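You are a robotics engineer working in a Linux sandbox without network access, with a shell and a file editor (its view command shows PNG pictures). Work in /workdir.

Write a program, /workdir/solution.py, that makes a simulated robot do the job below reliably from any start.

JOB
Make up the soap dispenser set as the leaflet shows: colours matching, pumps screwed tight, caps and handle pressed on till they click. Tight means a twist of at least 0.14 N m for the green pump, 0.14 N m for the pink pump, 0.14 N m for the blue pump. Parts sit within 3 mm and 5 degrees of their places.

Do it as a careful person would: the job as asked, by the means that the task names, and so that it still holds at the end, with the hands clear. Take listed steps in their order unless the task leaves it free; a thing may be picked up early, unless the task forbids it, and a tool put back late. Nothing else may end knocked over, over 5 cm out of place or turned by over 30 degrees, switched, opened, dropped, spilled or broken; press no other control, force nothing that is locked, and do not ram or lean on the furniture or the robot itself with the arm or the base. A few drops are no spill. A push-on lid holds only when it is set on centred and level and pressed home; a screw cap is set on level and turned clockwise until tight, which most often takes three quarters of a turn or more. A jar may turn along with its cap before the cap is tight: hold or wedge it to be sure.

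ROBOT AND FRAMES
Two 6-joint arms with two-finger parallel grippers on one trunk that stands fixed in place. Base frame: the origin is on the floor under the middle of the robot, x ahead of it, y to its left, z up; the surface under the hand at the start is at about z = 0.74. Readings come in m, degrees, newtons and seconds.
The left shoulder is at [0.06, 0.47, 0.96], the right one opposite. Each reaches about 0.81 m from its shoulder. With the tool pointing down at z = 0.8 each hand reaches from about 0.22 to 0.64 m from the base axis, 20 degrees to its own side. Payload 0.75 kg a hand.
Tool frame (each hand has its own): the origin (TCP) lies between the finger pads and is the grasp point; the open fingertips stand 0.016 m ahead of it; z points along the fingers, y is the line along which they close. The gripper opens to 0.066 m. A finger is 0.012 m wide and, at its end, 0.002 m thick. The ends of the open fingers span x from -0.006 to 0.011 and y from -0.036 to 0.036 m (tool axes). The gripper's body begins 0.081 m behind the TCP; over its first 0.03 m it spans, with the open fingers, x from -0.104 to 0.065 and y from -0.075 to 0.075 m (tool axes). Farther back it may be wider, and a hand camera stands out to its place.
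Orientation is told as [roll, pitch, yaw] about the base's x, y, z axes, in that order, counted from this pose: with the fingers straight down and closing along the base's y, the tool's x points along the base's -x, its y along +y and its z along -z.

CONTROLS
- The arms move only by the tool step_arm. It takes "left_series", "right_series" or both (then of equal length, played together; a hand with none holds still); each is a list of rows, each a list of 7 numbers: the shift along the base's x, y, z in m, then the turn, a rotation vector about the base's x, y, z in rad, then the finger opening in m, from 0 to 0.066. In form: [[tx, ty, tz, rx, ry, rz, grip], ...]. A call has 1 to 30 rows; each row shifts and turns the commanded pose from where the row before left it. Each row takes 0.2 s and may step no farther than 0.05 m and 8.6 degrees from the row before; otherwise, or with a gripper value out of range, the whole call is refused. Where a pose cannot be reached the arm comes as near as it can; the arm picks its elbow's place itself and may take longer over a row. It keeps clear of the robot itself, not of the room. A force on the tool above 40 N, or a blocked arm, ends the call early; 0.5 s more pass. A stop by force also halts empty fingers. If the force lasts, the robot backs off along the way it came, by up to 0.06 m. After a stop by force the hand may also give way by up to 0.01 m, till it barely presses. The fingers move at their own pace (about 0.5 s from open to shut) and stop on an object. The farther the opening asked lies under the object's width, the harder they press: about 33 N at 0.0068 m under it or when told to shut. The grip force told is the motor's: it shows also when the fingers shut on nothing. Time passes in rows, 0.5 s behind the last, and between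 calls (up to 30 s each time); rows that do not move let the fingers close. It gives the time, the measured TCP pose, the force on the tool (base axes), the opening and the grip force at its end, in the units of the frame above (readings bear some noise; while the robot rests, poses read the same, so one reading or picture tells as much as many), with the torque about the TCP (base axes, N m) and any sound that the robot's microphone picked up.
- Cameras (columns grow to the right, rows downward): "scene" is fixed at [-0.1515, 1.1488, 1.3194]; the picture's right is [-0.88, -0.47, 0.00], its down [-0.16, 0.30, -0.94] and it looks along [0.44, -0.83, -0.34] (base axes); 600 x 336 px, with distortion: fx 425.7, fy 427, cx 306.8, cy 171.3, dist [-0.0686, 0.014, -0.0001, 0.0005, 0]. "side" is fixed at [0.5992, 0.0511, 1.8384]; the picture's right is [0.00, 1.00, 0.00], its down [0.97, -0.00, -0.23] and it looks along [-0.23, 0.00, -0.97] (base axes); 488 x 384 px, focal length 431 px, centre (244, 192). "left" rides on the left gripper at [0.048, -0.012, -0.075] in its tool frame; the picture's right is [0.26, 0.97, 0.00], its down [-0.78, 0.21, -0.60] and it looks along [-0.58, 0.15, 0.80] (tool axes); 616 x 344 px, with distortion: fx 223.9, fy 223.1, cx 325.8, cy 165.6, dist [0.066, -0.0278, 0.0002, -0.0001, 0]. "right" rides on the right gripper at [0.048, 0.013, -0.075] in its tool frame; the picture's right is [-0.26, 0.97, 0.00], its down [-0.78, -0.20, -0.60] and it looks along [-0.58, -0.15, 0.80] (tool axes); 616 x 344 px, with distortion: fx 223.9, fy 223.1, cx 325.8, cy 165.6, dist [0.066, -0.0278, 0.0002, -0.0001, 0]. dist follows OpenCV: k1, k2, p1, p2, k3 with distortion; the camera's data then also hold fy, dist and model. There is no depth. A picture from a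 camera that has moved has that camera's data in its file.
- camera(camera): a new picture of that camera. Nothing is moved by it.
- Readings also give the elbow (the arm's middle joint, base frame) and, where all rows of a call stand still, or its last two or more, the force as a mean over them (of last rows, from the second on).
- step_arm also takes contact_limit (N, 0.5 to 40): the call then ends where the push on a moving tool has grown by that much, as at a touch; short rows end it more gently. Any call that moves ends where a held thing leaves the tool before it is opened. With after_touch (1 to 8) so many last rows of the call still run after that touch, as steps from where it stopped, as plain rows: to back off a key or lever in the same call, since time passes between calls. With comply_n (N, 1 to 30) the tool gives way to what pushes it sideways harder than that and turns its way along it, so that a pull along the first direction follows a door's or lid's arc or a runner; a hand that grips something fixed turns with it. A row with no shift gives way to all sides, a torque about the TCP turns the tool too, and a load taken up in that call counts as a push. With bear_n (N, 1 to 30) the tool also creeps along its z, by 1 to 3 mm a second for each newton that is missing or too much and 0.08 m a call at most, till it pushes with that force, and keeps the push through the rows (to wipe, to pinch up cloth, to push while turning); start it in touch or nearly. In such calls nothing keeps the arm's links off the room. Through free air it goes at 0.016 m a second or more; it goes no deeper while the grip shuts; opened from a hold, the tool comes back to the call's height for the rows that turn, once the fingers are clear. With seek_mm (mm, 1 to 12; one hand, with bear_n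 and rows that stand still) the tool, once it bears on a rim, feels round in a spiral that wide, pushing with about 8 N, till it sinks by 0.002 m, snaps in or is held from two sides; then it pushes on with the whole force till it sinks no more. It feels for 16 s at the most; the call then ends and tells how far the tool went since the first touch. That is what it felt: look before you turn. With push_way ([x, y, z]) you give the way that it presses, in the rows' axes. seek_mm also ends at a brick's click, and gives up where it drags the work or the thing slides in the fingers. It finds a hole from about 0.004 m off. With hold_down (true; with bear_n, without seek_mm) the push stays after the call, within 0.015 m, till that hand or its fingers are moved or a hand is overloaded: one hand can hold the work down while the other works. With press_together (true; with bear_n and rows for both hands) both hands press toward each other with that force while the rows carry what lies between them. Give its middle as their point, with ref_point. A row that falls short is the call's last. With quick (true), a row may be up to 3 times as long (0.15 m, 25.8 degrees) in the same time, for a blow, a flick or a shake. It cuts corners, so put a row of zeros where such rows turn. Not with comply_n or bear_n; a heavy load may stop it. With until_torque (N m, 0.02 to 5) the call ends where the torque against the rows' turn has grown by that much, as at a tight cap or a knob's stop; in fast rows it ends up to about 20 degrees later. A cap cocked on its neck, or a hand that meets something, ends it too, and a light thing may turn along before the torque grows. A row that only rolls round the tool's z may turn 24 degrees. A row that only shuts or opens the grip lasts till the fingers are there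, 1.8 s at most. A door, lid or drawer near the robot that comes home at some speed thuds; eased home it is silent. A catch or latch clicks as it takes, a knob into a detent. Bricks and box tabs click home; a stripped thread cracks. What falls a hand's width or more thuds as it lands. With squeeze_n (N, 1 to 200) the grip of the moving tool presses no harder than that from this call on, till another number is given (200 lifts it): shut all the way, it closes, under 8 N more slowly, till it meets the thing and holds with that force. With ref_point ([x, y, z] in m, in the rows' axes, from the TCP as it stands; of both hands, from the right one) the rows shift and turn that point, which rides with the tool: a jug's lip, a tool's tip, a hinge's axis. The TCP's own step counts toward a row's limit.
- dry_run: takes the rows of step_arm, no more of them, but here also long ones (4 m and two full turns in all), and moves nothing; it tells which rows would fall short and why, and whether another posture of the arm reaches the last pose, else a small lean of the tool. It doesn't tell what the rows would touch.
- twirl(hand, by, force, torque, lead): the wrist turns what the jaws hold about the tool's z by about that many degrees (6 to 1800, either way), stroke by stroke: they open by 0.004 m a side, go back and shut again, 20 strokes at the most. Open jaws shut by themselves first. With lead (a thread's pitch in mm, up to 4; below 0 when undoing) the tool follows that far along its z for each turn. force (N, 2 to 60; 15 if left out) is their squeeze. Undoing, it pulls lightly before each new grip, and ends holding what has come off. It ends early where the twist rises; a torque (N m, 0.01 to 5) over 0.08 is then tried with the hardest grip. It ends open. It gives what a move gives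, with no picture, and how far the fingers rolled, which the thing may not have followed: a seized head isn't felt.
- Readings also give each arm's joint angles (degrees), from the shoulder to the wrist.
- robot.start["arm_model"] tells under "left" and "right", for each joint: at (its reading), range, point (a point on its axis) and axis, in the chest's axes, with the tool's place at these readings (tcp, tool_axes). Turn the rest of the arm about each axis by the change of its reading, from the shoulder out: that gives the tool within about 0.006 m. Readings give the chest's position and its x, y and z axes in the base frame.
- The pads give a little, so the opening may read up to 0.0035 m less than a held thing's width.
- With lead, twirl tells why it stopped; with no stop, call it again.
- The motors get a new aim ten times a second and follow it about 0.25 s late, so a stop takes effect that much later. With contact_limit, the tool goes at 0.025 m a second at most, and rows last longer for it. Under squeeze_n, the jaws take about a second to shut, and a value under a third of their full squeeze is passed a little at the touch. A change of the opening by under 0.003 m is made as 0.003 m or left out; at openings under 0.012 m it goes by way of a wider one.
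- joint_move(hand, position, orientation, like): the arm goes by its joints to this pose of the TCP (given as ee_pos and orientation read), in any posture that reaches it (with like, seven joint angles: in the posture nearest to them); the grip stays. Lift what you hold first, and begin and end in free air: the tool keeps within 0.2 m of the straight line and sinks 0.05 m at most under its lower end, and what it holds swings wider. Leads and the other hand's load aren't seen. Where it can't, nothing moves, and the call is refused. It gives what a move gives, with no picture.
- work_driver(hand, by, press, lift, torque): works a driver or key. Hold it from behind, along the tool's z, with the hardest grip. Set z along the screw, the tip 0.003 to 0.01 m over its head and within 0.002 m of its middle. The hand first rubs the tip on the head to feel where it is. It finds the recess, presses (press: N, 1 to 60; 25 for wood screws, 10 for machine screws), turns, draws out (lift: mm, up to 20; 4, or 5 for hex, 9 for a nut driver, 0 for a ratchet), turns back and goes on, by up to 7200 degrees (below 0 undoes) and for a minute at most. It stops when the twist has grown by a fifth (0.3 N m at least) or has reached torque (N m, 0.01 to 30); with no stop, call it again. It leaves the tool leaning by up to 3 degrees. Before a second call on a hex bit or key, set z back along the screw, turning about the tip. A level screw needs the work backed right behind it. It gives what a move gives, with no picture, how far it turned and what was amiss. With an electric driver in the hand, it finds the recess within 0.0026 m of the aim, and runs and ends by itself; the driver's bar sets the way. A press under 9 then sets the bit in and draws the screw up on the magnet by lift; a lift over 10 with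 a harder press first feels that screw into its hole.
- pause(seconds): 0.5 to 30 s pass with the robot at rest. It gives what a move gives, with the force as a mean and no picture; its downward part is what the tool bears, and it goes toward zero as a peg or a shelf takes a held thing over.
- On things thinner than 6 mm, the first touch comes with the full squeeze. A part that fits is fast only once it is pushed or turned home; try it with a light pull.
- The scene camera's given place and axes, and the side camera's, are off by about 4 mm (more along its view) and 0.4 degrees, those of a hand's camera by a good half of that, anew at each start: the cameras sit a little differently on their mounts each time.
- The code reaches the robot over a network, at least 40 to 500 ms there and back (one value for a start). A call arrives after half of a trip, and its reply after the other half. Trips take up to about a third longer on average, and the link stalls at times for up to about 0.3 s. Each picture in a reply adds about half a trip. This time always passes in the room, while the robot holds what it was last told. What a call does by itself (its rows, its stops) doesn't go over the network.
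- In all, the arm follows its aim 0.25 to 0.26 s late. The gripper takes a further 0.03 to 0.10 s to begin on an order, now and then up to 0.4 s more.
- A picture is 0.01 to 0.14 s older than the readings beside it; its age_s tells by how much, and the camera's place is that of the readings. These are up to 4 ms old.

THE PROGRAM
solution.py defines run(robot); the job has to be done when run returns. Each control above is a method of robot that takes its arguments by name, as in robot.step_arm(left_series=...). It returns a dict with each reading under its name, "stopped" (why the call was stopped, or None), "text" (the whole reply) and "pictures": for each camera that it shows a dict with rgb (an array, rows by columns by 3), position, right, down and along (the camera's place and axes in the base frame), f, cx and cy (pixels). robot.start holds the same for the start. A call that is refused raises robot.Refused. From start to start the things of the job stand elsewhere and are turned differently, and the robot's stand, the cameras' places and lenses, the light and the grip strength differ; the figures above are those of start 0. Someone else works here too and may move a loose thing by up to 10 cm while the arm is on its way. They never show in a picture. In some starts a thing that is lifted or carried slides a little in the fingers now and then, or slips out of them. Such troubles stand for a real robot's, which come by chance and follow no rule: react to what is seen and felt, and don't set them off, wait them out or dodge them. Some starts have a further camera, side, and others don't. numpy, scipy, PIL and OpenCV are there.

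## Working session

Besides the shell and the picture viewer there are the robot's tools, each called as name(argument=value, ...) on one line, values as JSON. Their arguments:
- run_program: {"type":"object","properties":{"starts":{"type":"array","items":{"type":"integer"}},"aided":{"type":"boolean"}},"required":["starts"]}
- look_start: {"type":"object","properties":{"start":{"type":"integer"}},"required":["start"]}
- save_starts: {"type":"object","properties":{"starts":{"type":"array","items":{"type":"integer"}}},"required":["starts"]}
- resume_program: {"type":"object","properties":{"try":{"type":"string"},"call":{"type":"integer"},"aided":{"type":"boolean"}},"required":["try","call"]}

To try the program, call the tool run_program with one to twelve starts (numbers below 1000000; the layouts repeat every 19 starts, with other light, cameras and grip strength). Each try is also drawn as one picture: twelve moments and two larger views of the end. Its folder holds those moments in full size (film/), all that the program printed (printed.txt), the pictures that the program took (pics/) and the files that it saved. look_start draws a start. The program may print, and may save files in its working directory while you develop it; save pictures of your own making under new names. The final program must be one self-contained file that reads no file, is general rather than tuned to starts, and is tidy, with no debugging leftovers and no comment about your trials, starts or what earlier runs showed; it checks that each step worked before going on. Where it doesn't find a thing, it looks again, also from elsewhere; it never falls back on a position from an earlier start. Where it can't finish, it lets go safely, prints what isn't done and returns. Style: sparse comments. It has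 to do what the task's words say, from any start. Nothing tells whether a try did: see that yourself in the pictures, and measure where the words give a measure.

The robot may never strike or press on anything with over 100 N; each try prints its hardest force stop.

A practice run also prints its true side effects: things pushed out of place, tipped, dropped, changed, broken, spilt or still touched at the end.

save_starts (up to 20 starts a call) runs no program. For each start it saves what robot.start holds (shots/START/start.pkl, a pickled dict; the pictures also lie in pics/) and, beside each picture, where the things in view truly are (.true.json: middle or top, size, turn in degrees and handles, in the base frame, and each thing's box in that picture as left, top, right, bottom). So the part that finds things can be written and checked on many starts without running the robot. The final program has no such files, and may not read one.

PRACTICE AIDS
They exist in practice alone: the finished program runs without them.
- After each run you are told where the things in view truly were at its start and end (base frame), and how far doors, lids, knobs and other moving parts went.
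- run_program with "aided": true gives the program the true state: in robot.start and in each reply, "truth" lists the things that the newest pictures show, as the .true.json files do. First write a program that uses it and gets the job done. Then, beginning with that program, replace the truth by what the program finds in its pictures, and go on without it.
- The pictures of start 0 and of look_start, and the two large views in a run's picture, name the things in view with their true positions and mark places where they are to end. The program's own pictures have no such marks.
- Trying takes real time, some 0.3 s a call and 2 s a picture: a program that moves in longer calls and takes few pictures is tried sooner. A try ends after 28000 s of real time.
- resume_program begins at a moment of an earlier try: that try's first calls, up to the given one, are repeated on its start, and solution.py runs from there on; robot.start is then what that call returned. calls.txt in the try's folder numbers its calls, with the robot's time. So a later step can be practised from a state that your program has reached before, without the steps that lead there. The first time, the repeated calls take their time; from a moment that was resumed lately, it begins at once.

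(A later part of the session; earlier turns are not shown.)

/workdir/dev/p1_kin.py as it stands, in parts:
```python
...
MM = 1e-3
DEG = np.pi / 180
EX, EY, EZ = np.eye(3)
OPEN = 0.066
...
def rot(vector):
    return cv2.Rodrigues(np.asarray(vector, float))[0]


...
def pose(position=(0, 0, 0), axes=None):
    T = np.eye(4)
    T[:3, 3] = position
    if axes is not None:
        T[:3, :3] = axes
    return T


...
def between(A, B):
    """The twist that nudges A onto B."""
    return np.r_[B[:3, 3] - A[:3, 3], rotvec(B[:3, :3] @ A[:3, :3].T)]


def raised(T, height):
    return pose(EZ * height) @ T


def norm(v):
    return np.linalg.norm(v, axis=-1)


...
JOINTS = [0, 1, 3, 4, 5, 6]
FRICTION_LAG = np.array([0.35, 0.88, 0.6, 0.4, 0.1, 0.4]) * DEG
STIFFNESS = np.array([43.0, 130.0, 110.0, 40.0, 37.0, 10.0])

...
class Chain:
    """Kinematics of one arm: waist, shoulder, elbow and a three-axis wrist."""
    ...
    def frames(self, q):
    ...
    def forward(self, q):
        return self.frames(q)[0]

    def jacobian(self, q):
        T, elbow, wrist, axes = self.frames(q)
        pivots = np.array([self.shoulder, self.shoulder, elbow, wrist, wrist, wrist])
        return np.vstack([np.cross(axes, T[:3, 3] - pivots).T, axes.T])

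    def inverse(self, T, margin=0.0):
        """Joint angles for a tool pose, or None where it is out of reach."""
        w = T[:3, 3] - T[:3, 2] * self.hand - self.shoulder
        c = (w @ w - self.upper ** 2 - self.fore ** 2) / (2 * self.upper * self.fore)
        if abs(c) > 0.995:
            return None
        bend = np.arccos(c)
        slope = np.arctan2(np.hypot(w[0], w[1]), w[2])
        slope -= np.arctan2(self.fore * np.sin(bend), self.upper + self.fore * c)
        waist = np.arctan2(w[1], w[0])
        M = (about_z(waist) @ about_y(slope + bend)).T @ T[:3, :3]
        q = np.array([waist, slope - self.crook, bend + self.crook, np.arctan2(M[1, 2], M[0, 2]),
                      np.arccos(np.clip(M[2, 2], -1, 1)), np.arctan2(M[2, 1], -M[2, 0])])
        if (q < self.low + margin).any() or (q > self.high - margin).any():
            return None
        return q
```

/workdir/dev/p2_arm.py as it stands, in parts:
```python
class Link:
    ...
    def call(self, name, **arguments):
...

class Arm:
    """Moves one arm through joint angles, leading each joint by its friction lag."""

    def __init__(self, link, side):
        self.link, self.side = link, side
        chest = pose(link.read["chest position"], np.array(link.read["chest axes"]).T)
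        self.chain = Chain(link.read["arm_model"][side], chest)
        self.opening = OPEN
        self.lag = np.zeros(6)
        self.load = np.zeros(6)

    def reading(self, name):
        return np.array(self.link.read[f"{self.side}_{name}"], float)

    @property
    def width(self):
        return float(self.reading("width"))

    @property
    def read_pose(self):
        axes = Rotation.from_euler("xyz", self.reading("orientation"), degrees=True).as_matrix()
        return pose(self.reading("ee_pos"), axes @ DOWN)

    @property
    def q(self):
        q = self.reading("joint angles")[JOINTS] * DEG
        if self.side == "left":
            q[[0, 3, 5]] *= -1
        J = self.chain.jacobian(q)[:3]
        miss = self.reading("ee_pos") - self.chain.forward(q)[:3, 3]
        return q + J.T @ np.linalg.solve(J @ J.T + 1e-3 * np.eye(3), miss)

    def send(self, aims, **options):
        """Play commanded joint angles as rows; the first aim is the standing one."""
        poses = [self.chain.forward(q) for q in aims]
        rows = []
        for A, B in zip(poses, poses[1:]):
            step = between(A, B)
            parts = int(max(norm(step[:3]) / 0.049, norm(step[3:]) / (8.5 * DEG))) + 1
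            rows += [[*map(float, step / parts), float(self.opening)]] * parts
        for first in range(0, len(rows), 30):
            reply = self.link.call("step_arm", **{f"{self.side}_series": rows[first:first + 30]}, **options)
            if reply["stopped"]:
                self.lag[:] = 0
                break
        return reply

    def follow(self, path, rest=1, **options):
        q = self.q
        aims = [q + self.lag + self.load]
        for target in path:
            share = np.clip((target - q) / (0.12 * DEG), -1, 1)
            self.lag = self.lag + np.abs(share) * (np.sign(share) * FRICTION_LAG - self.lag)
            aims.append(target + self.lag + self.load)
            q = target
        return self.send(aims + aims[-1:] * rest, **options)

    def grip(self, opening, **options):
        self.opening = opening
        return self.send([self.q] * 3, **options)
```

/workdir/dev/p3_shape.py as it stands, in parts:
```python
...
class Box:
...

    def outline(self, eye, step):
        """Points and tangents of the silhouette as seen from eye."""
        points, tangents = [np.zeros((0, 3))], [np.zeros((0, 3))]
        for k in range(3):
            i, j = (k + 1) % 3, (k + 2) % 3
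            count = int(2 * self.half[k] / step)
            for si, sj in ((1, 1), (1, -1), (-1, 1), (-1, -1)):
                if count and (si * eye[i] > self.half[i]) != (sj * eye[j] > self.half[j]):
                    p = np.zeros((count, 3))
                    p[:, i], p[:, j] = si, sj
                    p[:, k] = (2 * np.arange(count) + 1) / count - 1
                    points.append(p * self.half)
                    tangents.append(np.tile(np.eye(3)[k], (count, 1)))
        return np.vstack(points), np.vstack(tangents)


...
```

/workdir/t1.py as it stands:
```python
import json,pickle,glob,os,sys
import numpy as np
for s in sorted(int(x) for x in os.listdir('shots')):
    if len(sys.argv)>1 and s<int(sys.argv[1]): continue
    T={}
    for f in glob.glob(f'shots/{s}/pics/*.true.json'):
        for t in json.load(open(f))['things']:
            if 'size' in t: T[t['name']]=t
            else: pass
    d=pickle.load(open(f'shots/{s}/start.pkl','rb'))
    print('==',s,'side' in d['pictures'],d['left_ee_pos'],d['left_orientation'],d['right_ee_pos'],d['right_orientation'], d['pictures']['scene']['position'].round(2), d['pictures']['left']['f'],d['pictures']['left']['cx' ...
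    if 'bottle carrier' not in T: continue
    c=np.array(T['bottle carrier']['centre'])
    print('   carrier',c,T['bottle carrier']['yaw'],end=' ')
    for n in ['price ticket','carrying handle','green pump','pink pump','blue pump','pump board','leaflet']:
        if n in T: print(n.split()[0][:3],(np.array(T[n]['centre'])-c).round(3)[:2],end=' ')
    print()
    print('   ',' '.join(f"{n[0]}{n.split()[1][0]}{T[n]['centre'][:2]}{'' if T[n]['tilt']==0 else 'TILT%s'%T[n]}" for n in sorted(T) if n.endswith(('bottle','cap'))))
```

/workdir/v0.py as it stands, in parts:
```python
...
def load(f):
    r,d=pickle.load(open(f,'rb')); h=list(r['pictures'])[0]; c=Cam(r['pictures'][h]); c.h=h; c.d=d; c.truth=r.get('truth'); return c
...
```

```bash
cd /workdir
python3 - <<'E'
import re
s=open('dev/p1_kin.py').read()
s=s.replace('''FRICTION_LAG = np.array([0.35, 0.88, 0.6, 0.4, 0.1, 0.4]) * DEG
''','''# How far each joint trails its aim by friction, and sags; the rates are per N m of gravity torque.
LAG = np.array([0.26, 0.1, 0.2, 0.1, 0.08, 0.24]) * DEG
LAG_RATE = np.array([0, 0.105, 0.07, 0, 0, 0]) * DEG
SAG_RATE = np.array([0, 0.2, 0.13, 0.7, 1.0, 0]) * DEG
''')
s=s.replace('''    def inverse(self, T''','''    def gravity(self, q):
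        T, elbow, wrist, axes = self.frames(q)
        pivots = np.array([self.shoulder, self.shoulder, elbow, wrist, wrist, wrist])
        weights = [((self.shoulder + elbow) / 2, 7.8, 2), ((elbow + wrist) / 2, 7.4, 4), (wrist + 0.08 * T[:3, 2], 6.9, 6)]
        return sum((np.cross(point - pivots, -EZ * newtons) * axes).sum(1) * (np.arange(6) < joints)
                   for point, newtons, joints in weights)

    def inverse(self, T''')
s=s.replace('''def raised(T''','''def small(twist):
    return pose(twist[:3], rot(twist[3:]))


def adjoint(T):
    """Carries a twist in the axes of T over to the base frame and its origin."""
    A = np.kron(np.eye(2), T[:3, :3])
    A[:3, 3:] = np.cross(T[:3, 3], T[:3, :3].T).T
    return A


def spread(shift, angle):
    """Standard deviations of a twist from millimetres and degrees."""
    return np.r_[np.ones(3) * shift * MM, np.ones(3) * angle * DEG]


def raised(T''')
open('dev/p1_kin.py','w').write(s)

s=open('dev/p2_arm.py').read()
s=s[:s.index('class Arm:')]+'''class Arm:
    """Moves one arm through joint angles, leading each joint by its friction lag and its sag."""

    def __init__(self, link, side):
        self.link, self.side = link, side
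        chest = pose(link.read["chest position"], np.array(link.read["chest axes"]).T)
        self.chain = Chain(link.read["arm_model"][side], chest)
        self.opening = OPEN
        self.lag, self.load = np.zeros(6), np.zeros(6)
        self.goal = self.q

    def reading(self, name):
        return np.array(self.link.read[f"{self.side}_{name}"], float)

    @property
    def width(self):
        return float(self.reading("width"))

    @property
    def q(self):
        q = self.reading("joint angles")[JOINTS] * DEG
        if self.side == "left":
            q[[0, 3, 5]] *= -1
        J = self.chain.jacobian(q)[:3]
        miss = self.reading("ee_pos") - self.chain.forward(q)[:3, 3]
        return q + J.T @ np.linalg.solve(J @ J.T + 1e-3 * np.eye(3), miss)

    def aim(self, q):
        return self.chain.forward(q + self.lag + self.load - SAG_RATE * self.chain.gravity(q))

    def follow(self, path, touching=False, force=(0, 0, 0), rest=1, **options):
        """Go through the path while the push rises or falls to force.

        In free air the path starts from the readings, which takes out the last miss. In touch it
        starts from the last goal, so that a blocked hand does not press ever harder."""
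        q = self.goal if touching else self.q
        aims = [self.aim(q)]
        for index, target in enumerate(path):
            share = np.clip((target - q) / (0.1 * DEG), -1, 1)
            friction = LAG + LAG_RATE * np.abs(self.chain.gravity(target))
            self.lag += share ** 2 * (np.sign(share) * friction - self.lag)
            self.load += (np.asarray(force) @ self.chain.jacobian(target)[:3] / STIFFNESS - self.load) / (len(path) - index)
            aims.append(self.aim(target))
            q = target
        self.goal, rows = q, []
        for A, B in zip(aims + aims[-1:] * rest, aims[1:] + aims[-1:] * rest):
            step = between(A, B)
            parts = int(max(norm(step[:3]) / 0.049, norm(step[3:]) / (8.5 * DEG))) + 1
            rows += [[*map(float, step / parts), float(self.opening)]] * parts
        for first in range(0, len(rows), 30):
            if self.link.call("step_arm", **{f"{self.side}_series": rows[first:first + 30]}, **options)["stopped"]:
                self.goal, self.lag, self.load = self.q, np.zeros(6), np.zeros(6)
                return False
        return True

    def grip(self, opening, **options):
        self.opening = float(np.clip(opening, 0, OPEN))
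        self.link.call("step_arm", **{f"{self.side}_series": [[0.0] * 6 + [self.opening]] * 3}, **options)
'''
open('dev/p2_arm.py','w').write(s)

s=open('dev/p3_shape.py').read()
s=s.replace('''    def outline(self, eye, step):
        """Points''','''    def skin(self):
        return np.stack(np.meshgrid(*[(-1, 0, 1)] * 3), -1).reshape(-1, 3) * self.half

    def outline(self, eye, step):
        """Points''')
s=s.replace('''    def outline(self, eye, step):
        points, tangents = [np.zeros((0, 3))], [np.zeros((0, 3))]
        off,''','''    def skin(self):
        z, angle = np.meshgrid(np.linspace(-self.half, self.half, int(self.half / 0.012) + 2),
                               np.linspace(0, 2 * np.pi, 8 if self.radius > 7 * MM else 3, endpoint=False))
        r = self.radius + self.taper * z
        return np.stack([r * np.cos(angle), r * np.sin(angle), z], -1).reshape(-1, 3)

    def outline(self, eye, step):
        points, tangents = [np.zeros((0, 3))], [np.zeros((0, 3))]
        off,''')
open('dev/p3_shape.py','w').write(s)
E
python3 t1.py | cut -c1-220; python3 - <<'E'
import pickle,numpy as np,glob
np.set_printoptions(precision=3,suppress=True,linewidth=200)
for s in range(0,19):
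    d=pickle.load(open(f'/workdir/shots/{s}/start.pkl','rb')); print(s,d['left_ee_pos'],d['left_orientation'],d['right_ee_pos'],d['right_orientation'])
E
```

```text
== 0 True [0.3521, 0.2258, 1.0378] [0.9, 1.0, -0.1] [0.3416, -0.0854, 1.0364] [-1.0, 0.8, 0.3] [-0.15  1.15  1.32] 223.9 325.8
   carrier [0.354 0.08  0.766] -90.0 pri [0.156 0.02 ] car [0.151 0.27 ] gre [ 0.116 -0.2  ] pin [ 0.116 -0.275] blu [ 0.116 -0.35 ] pum [0.081 0.   ] 
    bb[0.443, 0.292] bc[0.535, -0.109] gb[0.32, 0.263] gc[0.533, -0.325] pb[0.45, 0.435] pc[0.365, -0.062]
== 1 True [0.2735, 0.0949, 1.079] [1.1, 0.7, -0.2] [0.2866, -0.2091, 1.1443] [-0.8, 0.7, 0.0] [ 0.09 -1.24  1.2 ] 223.9 325.8
   carrier [ 0.354 -0.07   0.766] -90.0 pri [0.156 0.02 ] car [0.151 0.27 ] gre [ 0.116 -0.2  ] pin [ 0.116 -0.275] blu [ 0.116 -0.35 ] pum [0.081 0.   ] 
    bb[0.435, 0.323] bc[0.572, -0.27] gb[0.492, 0.031] gc[0.301, -0.262] pb[0.32, 0.145] pc[0.378, -0.448]
== 2 True [0.3309, 0.1244, 1.0374] [1.0, 0.7, -0.2] [0.2921, -0.2004, 1.0998] [-0.8, 0.7, 0.2] [ 0.2  -0.84  1.17] 223.9 325.8
   carrier [ 0.304 -0.02   0.766] -90.0 pri [0.156 0.02 ] car [0.151 0.27 ] gre [ 0.116 -0.2  ] pin [ 0.116 -0.275] blu [ 0.116 -0.35 ] pum [0.081 0.   ] lea [0.4   0.013] 
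    bb[0.439, 0.083] bc[0.499, -0.252] gb[0.346, 0.172] gc[0.31, -0.363] pb[0.539, 0.214] pc[0.513, -0.121]
== 3 True [0.2856, 0.0441, 1.036] [1.2, 0.6, -0.3] [0.3479, -0.2317, 1.038] [-0.8, 0.9, 0.2] [-0.04 -0.88  1.22] 223.9 325.8
   carrier [ 0.304 -0.07   0.766] -90.0 pri [0.156 0.02 ] car [0.151 0.27 ] gre [ 0.116 -0.2  ] pin [ 0.116 -0.275] blu [ 0.116 -0.35 ] pum [0.081 0.   ] 
    bb[0.389, 0.137] bc[0.387, -0.494] gb[0.483, 0.055] gc[0.463, -0.49] pb[0.398, 0.294] pc[0.438, -0.155]
== 4 True [0.3093, 0.1734, 1.1186] [1.0, 0.8, -0.2] [0.3389, -0.0978, 1.0368] [-1.1, 0.7, 0.3] [-0.03  1.18  1.28] 223.9 325.8
   carrier [0.304 0.08  0.766] -90.0 pri [0.156 0.02 ] car [0.151 0.27 ] gre [ 0.116 -0.2  ] pin [ 0.116 -0.275] blu [ 0.116 -0.35 ] pum [0.081 0.   ] 
    bb[0.311, 0.254] bc[0.317, -0.34] gb[0.543, 0.056] gc[0.486, -0.086] pb[0.487, 0.184] pc[0.34, -0.196]
== 5 True [0.3995, 0.5979, 1.0235] [-0.5, 1.4, 0.2] [0.3926, -0.35, 1.1] [-0.3, 1.0, 0.2] [-0.17 -1.24  1.25] 223.9 325.8
== 6 True [0.3471, 0.0665, 1.0362] [1.2, 0.8, -0.3] [0.3394, -0.2444, 1.094] [-0.7, 1.0, 0.2] [0.02 0.77 1.17] 223.9 325.8
   carrier [ 0.404 -0.12   0.766] -90.0 pri [0.156 0.02 ] car [0.151 0.27 ] gre [ 0.116 -0.2  ] pin [ 0.116 -0.275] blu [ 0.116 -0.35 ] pum [0.081 0.   ] 
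    bb[0.384, 0.304] bc[0.556, -0.229] gb[0.477, 0.054] gc[0.511, -0.094] pb[0.627, 0.063] pc[0.617, -0.468]
== 7 True [0.3489, 0.6914, 1.0805] [-0.8, 1.4, 0.2] [0.3112, -0.1681, 1.0822] [-0.8, 0.8, 0.2] [-0.29  1.27  1.25] 223.9 325.8
   carrier [ 0.404 -0.07   0.766] -90.0 pri [0.156 0.02 ] car [0.151 0.27 ] gre [ 0.116 -0.2  ] pin [ 0.116 -0.275] blu [ 0.116 -0.35 ] pum [0.081 0.   ] 
    bb[0.451, 0.375] bc[0.55, -0.185] gb[0.484, 0.196] gc[0.4, -0.472] pb[0.636, 0.252] pc[0.583, -0.368]
== 8 True [0.309, 0.1735, 1.1182] [0.9, 0.8, -0.2] [0.3308, -0.1214, 1.0378] [-0.9, 0.8, 0.4] [ 0.05 -0.81  1.25] 223.9 325.8
   carrier [0.354 0.03  0.766] -90.0 pri [0.156 0.02 ] car [0.151 0.27 ] gre [ 0.116 -0.2  ] pin [ 0.116 -0.275] blu [ 0.116 -0.35 ] pum [0.081 0.   ] 
    bb[0.395, 0.184] bc[0.42, -0.413] gb[0.306, 0.549]TILT{'name': 'green bottle', 'centre': [0.306, 0.549, 0.765], 'size': [0.05, 0.05, 0.106], 'yaw': -175.0, 'tilt': 90, 'foot_top_z': [0.73, 0.8], 'box': [471, 60, 541,
== 9 True [0.2669, 0.1123, 1.0934] [1.0, 0.7, -0.3] [0.361, -0.2101, 1.0378] [-0.8, 0.9, 0.2] [-0.12  1.14  1.28] 223.9 325.8
   carrier [ 0.404 -0.02   0.766] -90.0 pri [0.156 0.02 ] car [0.151 0.27 ] gre [ 0.116 -0.2  ] pin [ 0.116 -0.275] blu [ 0.116 -0.35 ] pum [0.081 0.   ] 
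    bb[0.395, 0.383] bc[0.443, -0.381] gb[0.368, 0.17] gc[0.405, -0.314] pb[0.636, 0.217] pc[0.476, -0.045]
== 10 True [0.3188, 0.1543, 1.0372] [1.0, 0.8, -0.1] [0.3347, -0.1106, 1.0366] [-1.1, 0.7, 0.3] [0.23 0.92 1.09] 223.9 325.8
   carrier [ 0.304 -0.02   0.766] -90.0 pri [0.156 0.02 ] car [0.151 0.27 ] gre [ 0.116 -0.2  ] pin [ 0.116 -0.275] blu [ 0.116 -0.35 ] pum [0.081 0.   ] lea [ 0.412 -0.093] 
    bb[0.355, 0.378] bc[0.524, -0.231] gb[0.337, 0.257] gc[0.262, -0.191] pb[0.413, 0.068] pc[0.267, -0.39]
== 11 True [0.271, 0.1011, 1.0647] [1.0, 0.7, -0.3] [0.3166, -0.1585, 1.0383] [-0.9, 0.7, 0.2] [ 0.11 -0.87  1.29] 223.9 325.8
   carrier [ 0.304 -0.02   0.766] -90.0 pri [0.156 0.02 ] car [0.151 0.27 ] gre [ 0.116 -0.2  ] pin [ 0.116 -0.275] blu [ 0.116 -0.35 ] pum [0.081 0.   ] lea [ 0.397 -0.072] 
    bb[0.388, 0.268] bc[0.482, -0.282] gb[0.392, 0.088] gc[0.403, -0.083] pb[0.332, 0.403] pc[0.348, -0.464]
== 12 True [0.2697, 0.106, 1.0904] [1.1, 0.6, -0.2] [0.2652, -0.1153, 1.0983] [-1.0, 0.6, 0.2] [0.02 0.76 1.22] 223.9 325.8
   carrier [ 0.404 -0.02   0.766] -90.0 pri [0.156 0.02 ] car [0.151 0.27 ] gre [ 0.116 -0.2  ] pin [ 0.116 -0.275] blu [ 0.116 -0.35 ] pum [0.081 0.   ] 
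    bb[0.446, 0.362] bc[0.612, -0.217] gb[0.356, 0.359] gc[0.384, -0.196] pb[0.362, 0.189] pc[0.445, -0.461]
== 13 True [0.3581, 0.2599, 1.0387] [0.7, 0.9, -0.1] [0.2838, -0.0458, 1.0369] [-1.0, 0.7, 0.4] [0.01 0.9  1.23] 223.9 325.8
   carrier [0.304 0.08  0.766] -90.0 pri [0.156 0.02 ] car [0.151 0.27 ] gre [ 0.116 -0.2  ] pin [ 0.116 -0.275] blu [ 0.116 -0.35 ] pum [0.081 0.   ] lea [ 0.384 -0.067] 
    bb[0.523, 0.333] bc[0.521, -0.25] gb[0.399, 0.299] gc[0.359, -0.293] pb[0.379, 0.489] pc[0.253, -0.343]
== 14 True [0.368, 0.1978, 1.0374] [0.8, 0.9, -0.2] [0.2625, -0.1219, 1.0963] [-1.1, 0.7, 0.3] [ 0.02 -0.78  1.28] 223.9 325.8
   carrier [0.354 0.03  0.766] -90.0 pri [0.156 0.02 ] car [0.151 0.27 ] gre [ 0.116 -0.2  ] pin [ 0.116 -0.275] blu [ 0.116 -0.35 ] pum [0.081 0.   ] 
    bb[0.565, 0.336] bc[0.549, -0.369] gb[0.312, 0.231] gc[0.516, -0.043] pb[0.338, 0.446] pc[0.443, -0.403]
== 15 True [0.3462, 0.0713, 1.037] [1.0, 0.7, -0.3] [0.295, -0.1966, 1.1033] [-0.9, 0.7, 0.2] [0.05 0.75 1.13] 223.9 325.8
   carrier [ 0.304 -0.07   0.766] -90.0 pri [0.156 0.02 ] car [0.151 0.27 ] gre [ 0.116 -0.2  ] pin [ 0.116 -0.275] blu [ 0.116 -0.35 ] pum [0.081 0.   ] 
    bb[0.291, 0.163] bc[0.502, -0.444] gb[0.388, 0.254] gc[0.522, -0.319] pb[0.536, 0.025] pc[0.406, -0.156]
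== 16 True [0.2864, 0.0418, 1.0364] [1.1, 0.6, -0.3] [0.3676, -0.1978, 1.0377] [-0.9, 1.0, 0.1] [0.15 0.79 1.32] 223.9 325.8
   carrier [ 0.304 -0.07   0.766] -90.0 pri [0.156 0.02 ] car [0.151 0.27 ] gre [ 0.116 -0.2  ] pin [ 0.116 -0.275] blu [ 0.116 -0.35 ] pum [0.081 0.   ] lea [ 0.393 -0.013] 
    bb[0.262, 0.321] bc[0.384, -0.165] gb[0.365, 0.125] gc[0.498, -0.421] pb[0.391, 0.289] pc[0.474, -0.32]
== 17 True [0.3171, 0.1578, 1.072] [0.9, 0.8, -0.1] [0.3453, -0.0677, 1.0356] [-1.1, 0.8, 0.3] [0.26 0.9  1.15] 223.9 325.8
   carrier [0.404 0.08  0.766] -90.0 pri [0.156 0.02 ] car [0.151 0.27 ] gre [ 0.116 -0.2  ] pin [ 0.116 -0.275] blu [ 0.116 -0.35 ] pum [0.081 0.   ] 
    bb[0.41, 0.249] bc[0.442, -0.18] gb[0.486, 0.362] gc[0.346, -0.326] pb[0.494, 0.264] pc[0.635, -0.166]
== 18 True [0.3207, 0.1494, 1.0374] [1.0, 0.7, -0.2] [0.33, -0.1252, 1.0373] [-1.0, 0.7, 0.3] [ 0.14 -0.87  1.22] 223.9 325.8
   carrier [0.354 0.03  0.766] -90.0 pri [0.156 0.02 ] car [0.151 0.27 ] gre [ 0.116 -0.2  ] pin [ 0.116 -0.275] blu [ 0.116 -0.35 ] pum [0.081 0.   ] 
    bb[0.332, 0.416] bc[0.433, -0.087] gb[0.569, 0.139] gc[0.416, -0.403] pb[0.343, 0.33] pc[0.543, -0.097]
== 19 True [0.3641, 0.2064, 1.0378] [0.8, 0.9, -0.1] [0.3559, -0.6798, 1.0362] [0.8, 1.3, -0.1] [-0.07  0.79  1.2 ] 223.9 325.8
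   carrier [0.354 0.08  0.766] -90.0 pri [0.156 0.02 ] car [0.151 0.27 ] gre [ 0.116 -0.2  ] pin [ 0.116 -0.275] blu [ 0.116 -0.35 ] pum [0.081 0.   ] 
    bb[0.443, 0.292] bc[0.535, -0.109] gb[0.32, 0.263] gc[0.533, -0.325] pb[0.45, 0.435] pc[0.365, -0.062]
== 20 True [0.3455, 0.0742, 1.0362] [1.1, 0.8, -0.3] [0.3593, -0.2139, 1.038] [-0.8, 0.9, 0.2] [ 0.17 -0.87  1.25] 223.9 325.8
   carrier [ 0.354 -0.07   0.766] -90.0 pri [0.156 0.02 ] car [0.151 0.27 ] gre [ 0.116 -0.2  ] pin [ 0.116 -0.275] blu [ 0.116 -0.35 ] pum [0.081 0.   ] 
    bb[0.435, 0.323] bc[0.572, -0.27] gb[0.492, 0.031] gc[0.301, -0.262] pb[0.32, 0.145] pc[0.378, -0.448]
== 21 True [0.3465, 0.0684, 1.0363] [1.2, 0.8, -0.2] [0.2973, -0.1929, 1.1269] [-0.8, 0.8, 0.3] [ 0.18 -0.82  1.21] 223.9 325.8
   carrier [ 0.304 -0.02   0.766] -90.0 pri [0.156 0.02 ] car [0.151 0.27 ] gre [ 0.116 -0.2  ] pin [ 0.116 -0.275] blu [ 0.116 -0.35 ] pum [0.081 0.   ] lea [0.4   0.013] 
    bb[0.439, 0.083] bc[0.499, -0.252] gb[0.346, 0.172] gc[0.31, -0.363] pb[0.539, 0.214] pc[0.513, -0.121]
== 22 True [0.2807, 0.0717, 1.0895] [1.2, 0.6, -0.1] [0.296, -0.1948, 1.1353] [-0.8, 0.8, 0.3] [ 0.24 -1.    1.08] 223.9 325.8
   carrier [ 0.304 -0.07   0.766] -90.0 pri [0.156 0.02 ] car [0.151 0.27 ] gre [ 0.116 -0.2  ] pin [ 0.116 -0.275] blu [ 0.116 -0.35 ] pum [0.081 0.   ] 
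    bb[0.389, 0.137] bc[0.387, -0.494] gb[0.483, 0.055] gc[0.463, -0.49] pb[0.398, 0.294] pc[0.438, -0.155]
== 23 True [0.3252, 0.14, 1.0371] [1.0, 0.8, -0.2] [0.3243, -0.1402, 1.0373] [-1.0, 0.7, 0.2] [ 0.25 -0.78  1.27] 223.9 325.8
   carrier [0.304 0.08  0.766] -90.0 pri [0.156 0.02 ] car [0.151 0.27 ] gre [ 0.116 -0.2  ] pin [ 0.116 -0.275] blu [ 0.116 -0.35 ] pum [0.081 0.   ] lea [0.408 0.035] 
    bb[0.311, 0.254] bc[0.317, -0.34] gb[0.543, 0.056] gc[0.486, -0.086] pb[0.487, 0.184] pc[0.34, -0.196]
== 24 True [0.2882, 0.0123, 1.0358] [1.2, 0.6, -0.3] [0.3793, -0.3387, 1.0719] [-0.4, 1.1, 0.2] [-0.08 -0.88  1.22] 223.9 325.8
   carrier [ 0.304 -0.12   0.766] -90.0 pri [0.156 0.02 ] car [0.151 0.27 ] gre [ 0.116 -0.2  ] pin [ 0.116 -0.275] blu [ 0.116 -0.35 ] pum [0.081 0.   ] 
    bb[0.404, 0.185] bc[0.274, -0.529] gb[0.464, -0.209] gc[0.391, -0.104] pb[0.513, 0.188] pc[0.296, -0.266]
== 25 True [0.2824, 0.0642, 1.0656] [1.2, 0.6, -0.3] [0.327, -0.261, 1.0948] [-0.7, 1.0, 0.1] [0.28 0.81 1.31] 223.9 325.8
   carrier [ 0.404 -0.12   0.766] -90.0 pri [0.156 0.02 ] car [0.151 0.27 ] gre [ 0.116 -0.2  ] pin [ 0.116 -0.275] blu [ 0.116 -0.35 ] pum [0.081 0.   ] 
    bb[0.384, 0.304] bc[0.556, -0.229] gb[0.477, 0.054] gc[0.511, -0.094] pb[0.627, 0.063] pc[0.617, -0.468]
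== 26 True [0.345, 0.0756, 1.036] [1.1, 0.9, -0.3] [0.3012, -0.7415, 1.0639] [1.1, 1.2, 0.0] [ 0.89 -1.05  1.32] 223.9 325.8
   carrier [ 0.404 -0.07   0.766] -90.0 pri [0.156 0.02 ] car [0.151 0.27 ] gre [ 0.116 -0.2  ] pin [ 0.116 -0.275] blu [ 0.116 -0.35 ] pum [0.081 0.   ] 
    bb[0.451, 0.375] bc[0.55, -0.185] gb[0.484, 0.196] gc[0.4, -0.472] pb[0.636, 0.252] pc[0.583, -0.368]
== 27 True [0.3606, 0.2115, 1.0379] [0.9, 0.9, -0.3] [0.2767, -0.0811, 1.0744] [-1.0, 0.6, 0.4] [ 0.2  -0.88  1.16] 223.9 325.8
   carrier [0.354 0.03  0.766] -90.0 pri [0.156 0.02 ] car [0.151 0.27 ] gre [ 0.116 -0.2  ] pin [ 0.116 -0.275] blu [ 0.116 -0.35 ] pum [0.081 0.   ] 
    bb[0.395, 0.184] bc[0.42, -0.413] gb[0.306, 0.549]TILT{'name': 'green bottle', 'centre': [0.306, 0.549, 0.765], 'size': [0.05, 0.05, 0.106], 'yaw': -175.0, 'tilt': 90, 'foot_top_z': [0.73, 0.8], 'box': [503, 31, 594,
== 28 True [0.2675, 0.111, 1.0886] [1.1, 0.7, -0.2] [0.2683, -0.1081, 1.0695] [-1.0, 0.6, 0.3] [0.12 0.83 1.31] 223.9 325.8
   carrier [ 0.404 -0.02   0.766] -90.0 pri [0.156 0.02 ] car [0.151 0.27 ] gre [ 0.116 -0.2  ] pin [ 0.116 -0.275] blu [ 0.116 -0.35 ] pum [0.081 0.   ] 
    bb[0.395, 0.383] bc[0.443, -0.381] gb[0.368, 0.17] gc[0.405, -0.314] pb[0.636, 0.217] pc[0.476, -0.045]
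== 29 True [0.3122, 0.1676, 1.085] [1.0, 0.8, 0.0] [0.2692, -0.1059, 1.1016] [-1.0, 0.6, 0.3] [0.25 0.91 1.14] 223.9 325.8
   carrier [ 0.304 -0.02   0.766] -90.0 pri [0.156 0.02 ] car [0.151 0.27 ] gre [ 0.116 -0.2  ] pin [ 0.116 -0.275] blu [ 0.116 -0.35 ] pum [0.081 0.   ] 
    bb[0.355, 0.378] bc[0.524, -0.231] gb[0.337, 0.257] gc[0.262, -0.191] pb[0.413, 0.068] pc[0.267, -0.39]
== 30 True [0.3442, 0.0779, 1.0366] [1.0, 0.8, -0.3] [0.3155, -0.161, 1.0927] [-0.9, 0.7, 0.2] [0.08 0.8  1.32] 223.9 325.8
   carrier [ 0.304 -0.02   0.766] -90.0 pri [0.156 0.02 ] car [0.151 0.27 ] gre [ 0.116 -0.2  ] pin [ 0.116 -0.275] blu [ 0.116 -0.35 ] pum [0.081 0.   ] lea [ 0.397 -0.072] 
    bb[0.388, 0.268] bc[0.482, -0.282] gb[0.392, 0.088] gc[0.403, -0.083] pb[0.332, 0.403] pc[0.348, -0.464]
== 31 True [0.3248, 0.1401, 1.038] [0.9, 0.8, -0.1] [0.3311, -0.7119, 1.0567] [1.1, 1.2, -0.1] [-0.39  0.42  1.19] 223.9 325.8
   carrier [ 0.404 -0.02   0.766] -90.0 pri [0.156 0.02 ] car [0.151 0.27 ] gre [ 0.116 -0.2  ] pin [ 0.116 -0.275] blu [ 0.116 -0.35 ] pum [0.081 0.   ] 
    bb[0.446, 0.362] bc[0.612, -0.217] gb[0.356, 0.359] gc[0.384, -0.196] pb[0.362, 0.189] pc[0.445, -0.461]
== 32 True [0.3488, 0.2311, 1.0611] [0.7, 0.8, 0.0] [0.2805, -0.065, 1.0671] [-0.8, 0.7, 0.5] [0.05 0.91 1.25] 223.9 325.8
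   carrier [0.304 0.08  0.766] -90.0 pri [0.156 0.02 ] car [0.151 0.27 ] gre [ 0.116 -0.2  ] pin [ 0.116 -0.275] blu [ 0.116 -0.35 ] pum [0.081 0.   ] 
    bb[0.523, 0.333] bc[0.521, -0.25] gb[0.399, 0.299] gc[0.359, -0.293] pb[0.379, 0.489] pc[0.253, -0.343]
== 33 True [0.2606, 0.1275, 1.0824] [1.1, 0.7, -0.1] [0.3339, -0.1134, 1.0366] [-1.1, 0.8, 0.4] [0.28 0.9  1.25] 223.9 325.8
   carrier [0.354 0.03  0.766] -90.0 pri [0.156 0.02 ] car [0.151 0.27 ] gre [ 0.116 -0.2  ] pin [ 0.116 -0.275] blu [ 0.116 -0.35 ] pum [0.081 0.   ] 
    bb[0.565, 0.336] bc[0.549, -0.369] gb[0.312, 0.231] gc[0.516, -0.043] pb[0.338, 0.446] pc[0.443, -0.403]
== 34 True [0.2854, 0.0464, 1.0366] [1.1, 0.6, -0.2] [0.2834, -0.2131, 1.1558] [-0.9, 0.7, 0.1] [0.09 0.78 1.11] 223.9 325.8
   carrier [ 0.304 -0.07   0.766] -90.0 pri [0.156 0.02 ] car [0.151 0.27 ] gre [ 0.116 -0.2  ] pin [ 0.116 -0.275] blu [ 0.116 -0.35 ] pum [0.081 0.   ] 
    bb[0.291, 0.163] bc[0.502, -0.444] gb[0.388, 0.254] gc[0.522, -0.319] pb[0.536, 0.025] pc[0.406, -0.156]
== 35 True [0.2854, 0.0465, 1.0361] [1.2, 0.7, -0.2] [0.3636, -0.2058, 1.038] [-0.8, 0.8, 0.1] [0.06 0.83 1.14] 223.9 325.8
   carrier [ 0.304 -0.07   0.766] -90.0 pri [0.156 0.02 ] car [0.151 0.27 ] gre [ 0.116 -0.2  ] pin [ 0.116 -0.275] blu [ 0.116 -0.35 ] pum [0.081 0.   ] lea [ 0.393 -0.013] 
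    bb[0.262, 0.321] bc[0.384, -0.165] gb[0.365, 0.125] gc[0.498, -0.421] pb[0.391, 0.289] pc[0.474, -0.32]
== 36 True [0.3474, 0.2332, 1.0729] [0.7, 0.9, -0.1] [0.3379, -0.0995, 1.0363] [-1.1, 0.8, 0.3] [0.2  0.87 1.21] 223.9 325.8
   carrier [0.404 0.08  0.766] -90.0 pri [0.156 0.02 ] car [0.151 0.27 ] gre [ 0.116 -0.2  ] pin [ 0.116 -0.275] blu [ 0.116 -0.35 ] pum [0.081 0.   ] 
    bb[0.41, 0.249] bc[0.442, -0.18] gb[0.486, 0.362] gc[0.346, -0.326] pb[0.494, 0.264] pc[0.635, -0.166]
== 37 True [0.3253, 0.1388, 1.037] [1.1, 0.8, -0.1] [0.3283, -0.1298, 1.0369] [-1.1, 0.8, 0.3] [-0.03 -1.2   1.2 ] 223.9 325.8
   carrier [0.354 0.03  0.766] -90.0 pri [0.156 0.02 ] car [0.151 0.27 ] gre [ 0.116 -0.2  ] pin [ 0.116 -0.275] blu [ 0.116 -0.35 ] pum [0.081 0.   ] 
    bb[0.332, 0.416] bc[0.433, -0.087] gb[0.569, 0.139] gc[0.416, -0.403] pb[0.343, 0.33] pc[0.543, -0.097]
== 46 True [0.3147, 0.1623, 1.0907] [1.0, 0.8, -0.2] [0.2779, -0.0768, 1.0924] [-1.0, 0.6, 0.4] [ 0.13 -0.86  1.19] 223.9 325.8
   carrier [0.354 0.03  0.766] -90.0 pri [0.156 0.02 ] car [0.151 0.27 ] gre [ 0.116 -0.2  ] pin [ 0.116 -0.275] blu [ 0.116 -0.35 ] pum [0.081 0.   ] 
    bb[0.395, 0.184] bc[0.42, -0.413] gb[0.306, 0.549]TILT{'name': 'green bottle', 'centre': [0.306, 0.549, 0.765], 'size': [0.05, 0.05, 0.106], 'yaw': -175.0, 'tilt': 90, 'foot_top_z': [0.73, 0.8], 'box': [490, 60, 566,
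== 65 True [0.2615, 0.125, 1.0692] [1.1, 0.6, -0.3] [0.3306, -0.1229, 1.0375] [-0.9, 0.7, 0.4] [ 0.4  -0.89  1.2 ] 223.9 325.8
   carrier [0.354 0.03  0.766] -90.0 pri [0.156 0.02 ] car [0.151 0.27 ] gre [ 0.116 -0.2  ] pin [ 0.116 -0.275] blu [ 0.116 -0.35 ] pum [0.081 0.   ] 
    bb[0.395, 0.184] bc[0.42, -0.413] gb[0.306, 0.549]TILT{'name': 'green bottle', 'centre': [0.306, 0.549, 0.765], 'size': [0.05, 0.05, 0.106], 'yaw': -175.0, 'tilt': 90, 'foot_top_z': [0.73, 0.8], 'box': [493, 100, 563
0 [0.3521, 0.2258, 1.0378] [0.9, 1.0, -0.1] [0.3416, -0.0854, 1.0364] [-1.0, 0.8, 0.3]
1 [0.2735, 0.0949, 1.079] [1.1, 0.7, -0.2] [0.2866, -0.2091, 1.1443] [-0.8, 0.7, 0.0]
2 [0.3309, 0.1244, 1.0374] [1.0, 0.7, -0.2] [0.2921, -0.2004, 1.0998] [-0.8, 0.7, 0.2]
3 [0.2856, 0.0441, 1.036] [1.2, 0.6, -0.3] [0.3479, -0.2317, 1.038] [-0.8, 0.9, 0.2]
4 [0.3093, 0.1734, 1.1186] [1.0, 0.8, -0.2] [0.3389, -0.0978, 1.0368] [-1.1, 0.7, 0.3]
5 [0.3995, 0.5979, 1.0235] [-0.5, 1.4, 0.2] [0.3926, -0.35, 1.1] [-0.3, 1.0, 0.2]
6 [0.3471, 0.0665, 1.0362] [1.2, 0.8, -0.3] [0.3394, -0.2444, 1.094] [-0.7, 1.0, 0.2]
7 [0.3489, 0.6914, 1.0805] [-0.8, 1.4, 0.2] [0.3112, -0.1681, 1.0822] [-0.8, 0.8, 0.2]
8 [0.309, 0.1735, 1.1182] [0.9, 0.8, -0.2] [0.3308, -0.1214, 1.0378] [-0.9, 0.8, 0.4]
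9 [0.2669, 0.1123, 1.0934] [1.0, 0.7, -0.3] [0.361, -0.2101, 1.0378] [-0.8, 0.9, 0.2]
10 [0.3188, 0.1543, 1.0372] [1.0, 0.8, -0.1] [0.3347, -0.1106, 1.0366] [-1.1, 0.7, 0.3]
11 [0.271, 0.1011, 1.0647] [1.0, 0.7, -0.3] [0.3166, -0.1585, 1.0383] [-0.9, 0.7, 0.2]
12 [0.2697, 0.106, 1.0904] [1.1, 0.6, -0.2] [0.2652, -0.1153, 1.0983] [-1.0, 0.6, 0.2]
13 [0.3581, 0.2599, 1.0387] [0.7, 0.9, -0.1] [0.2838, -0.0458, 1.0369] [-1.0, 0.7, 0.4]
14 [0.368, 0.1978, 1.0374] [0.8, 0.9, -0.2] [0.2625, -0.1219, 1.0963] [-1.1, 0.7, 0.3]
15 [0.3462, 0.0713, 1.037] [1.0, 0.7, -0.3] [0.295, -0.1966, 1.1033] [-0.9, 0.7, 0.2]
16 [0.2864, 0.0418, 1.0364] [1.1, 0.6, -0.3] [0.3676, -0.1978, 1.0377] [-0.9, 1.0, 0.1]
17 [0.3171, 0.1578, 1.072] [0.9, 0.8, -0.1] [0.3453, -0.0677, 1.0356] [-1.1, 0.8, 0.3]
18 [0.3207, 0.1494, 1.0374] [1.0, 0.7, -0.2] [0.33, -0.1252, 1.0373] [-1.0, 0.7, 0.3]
```

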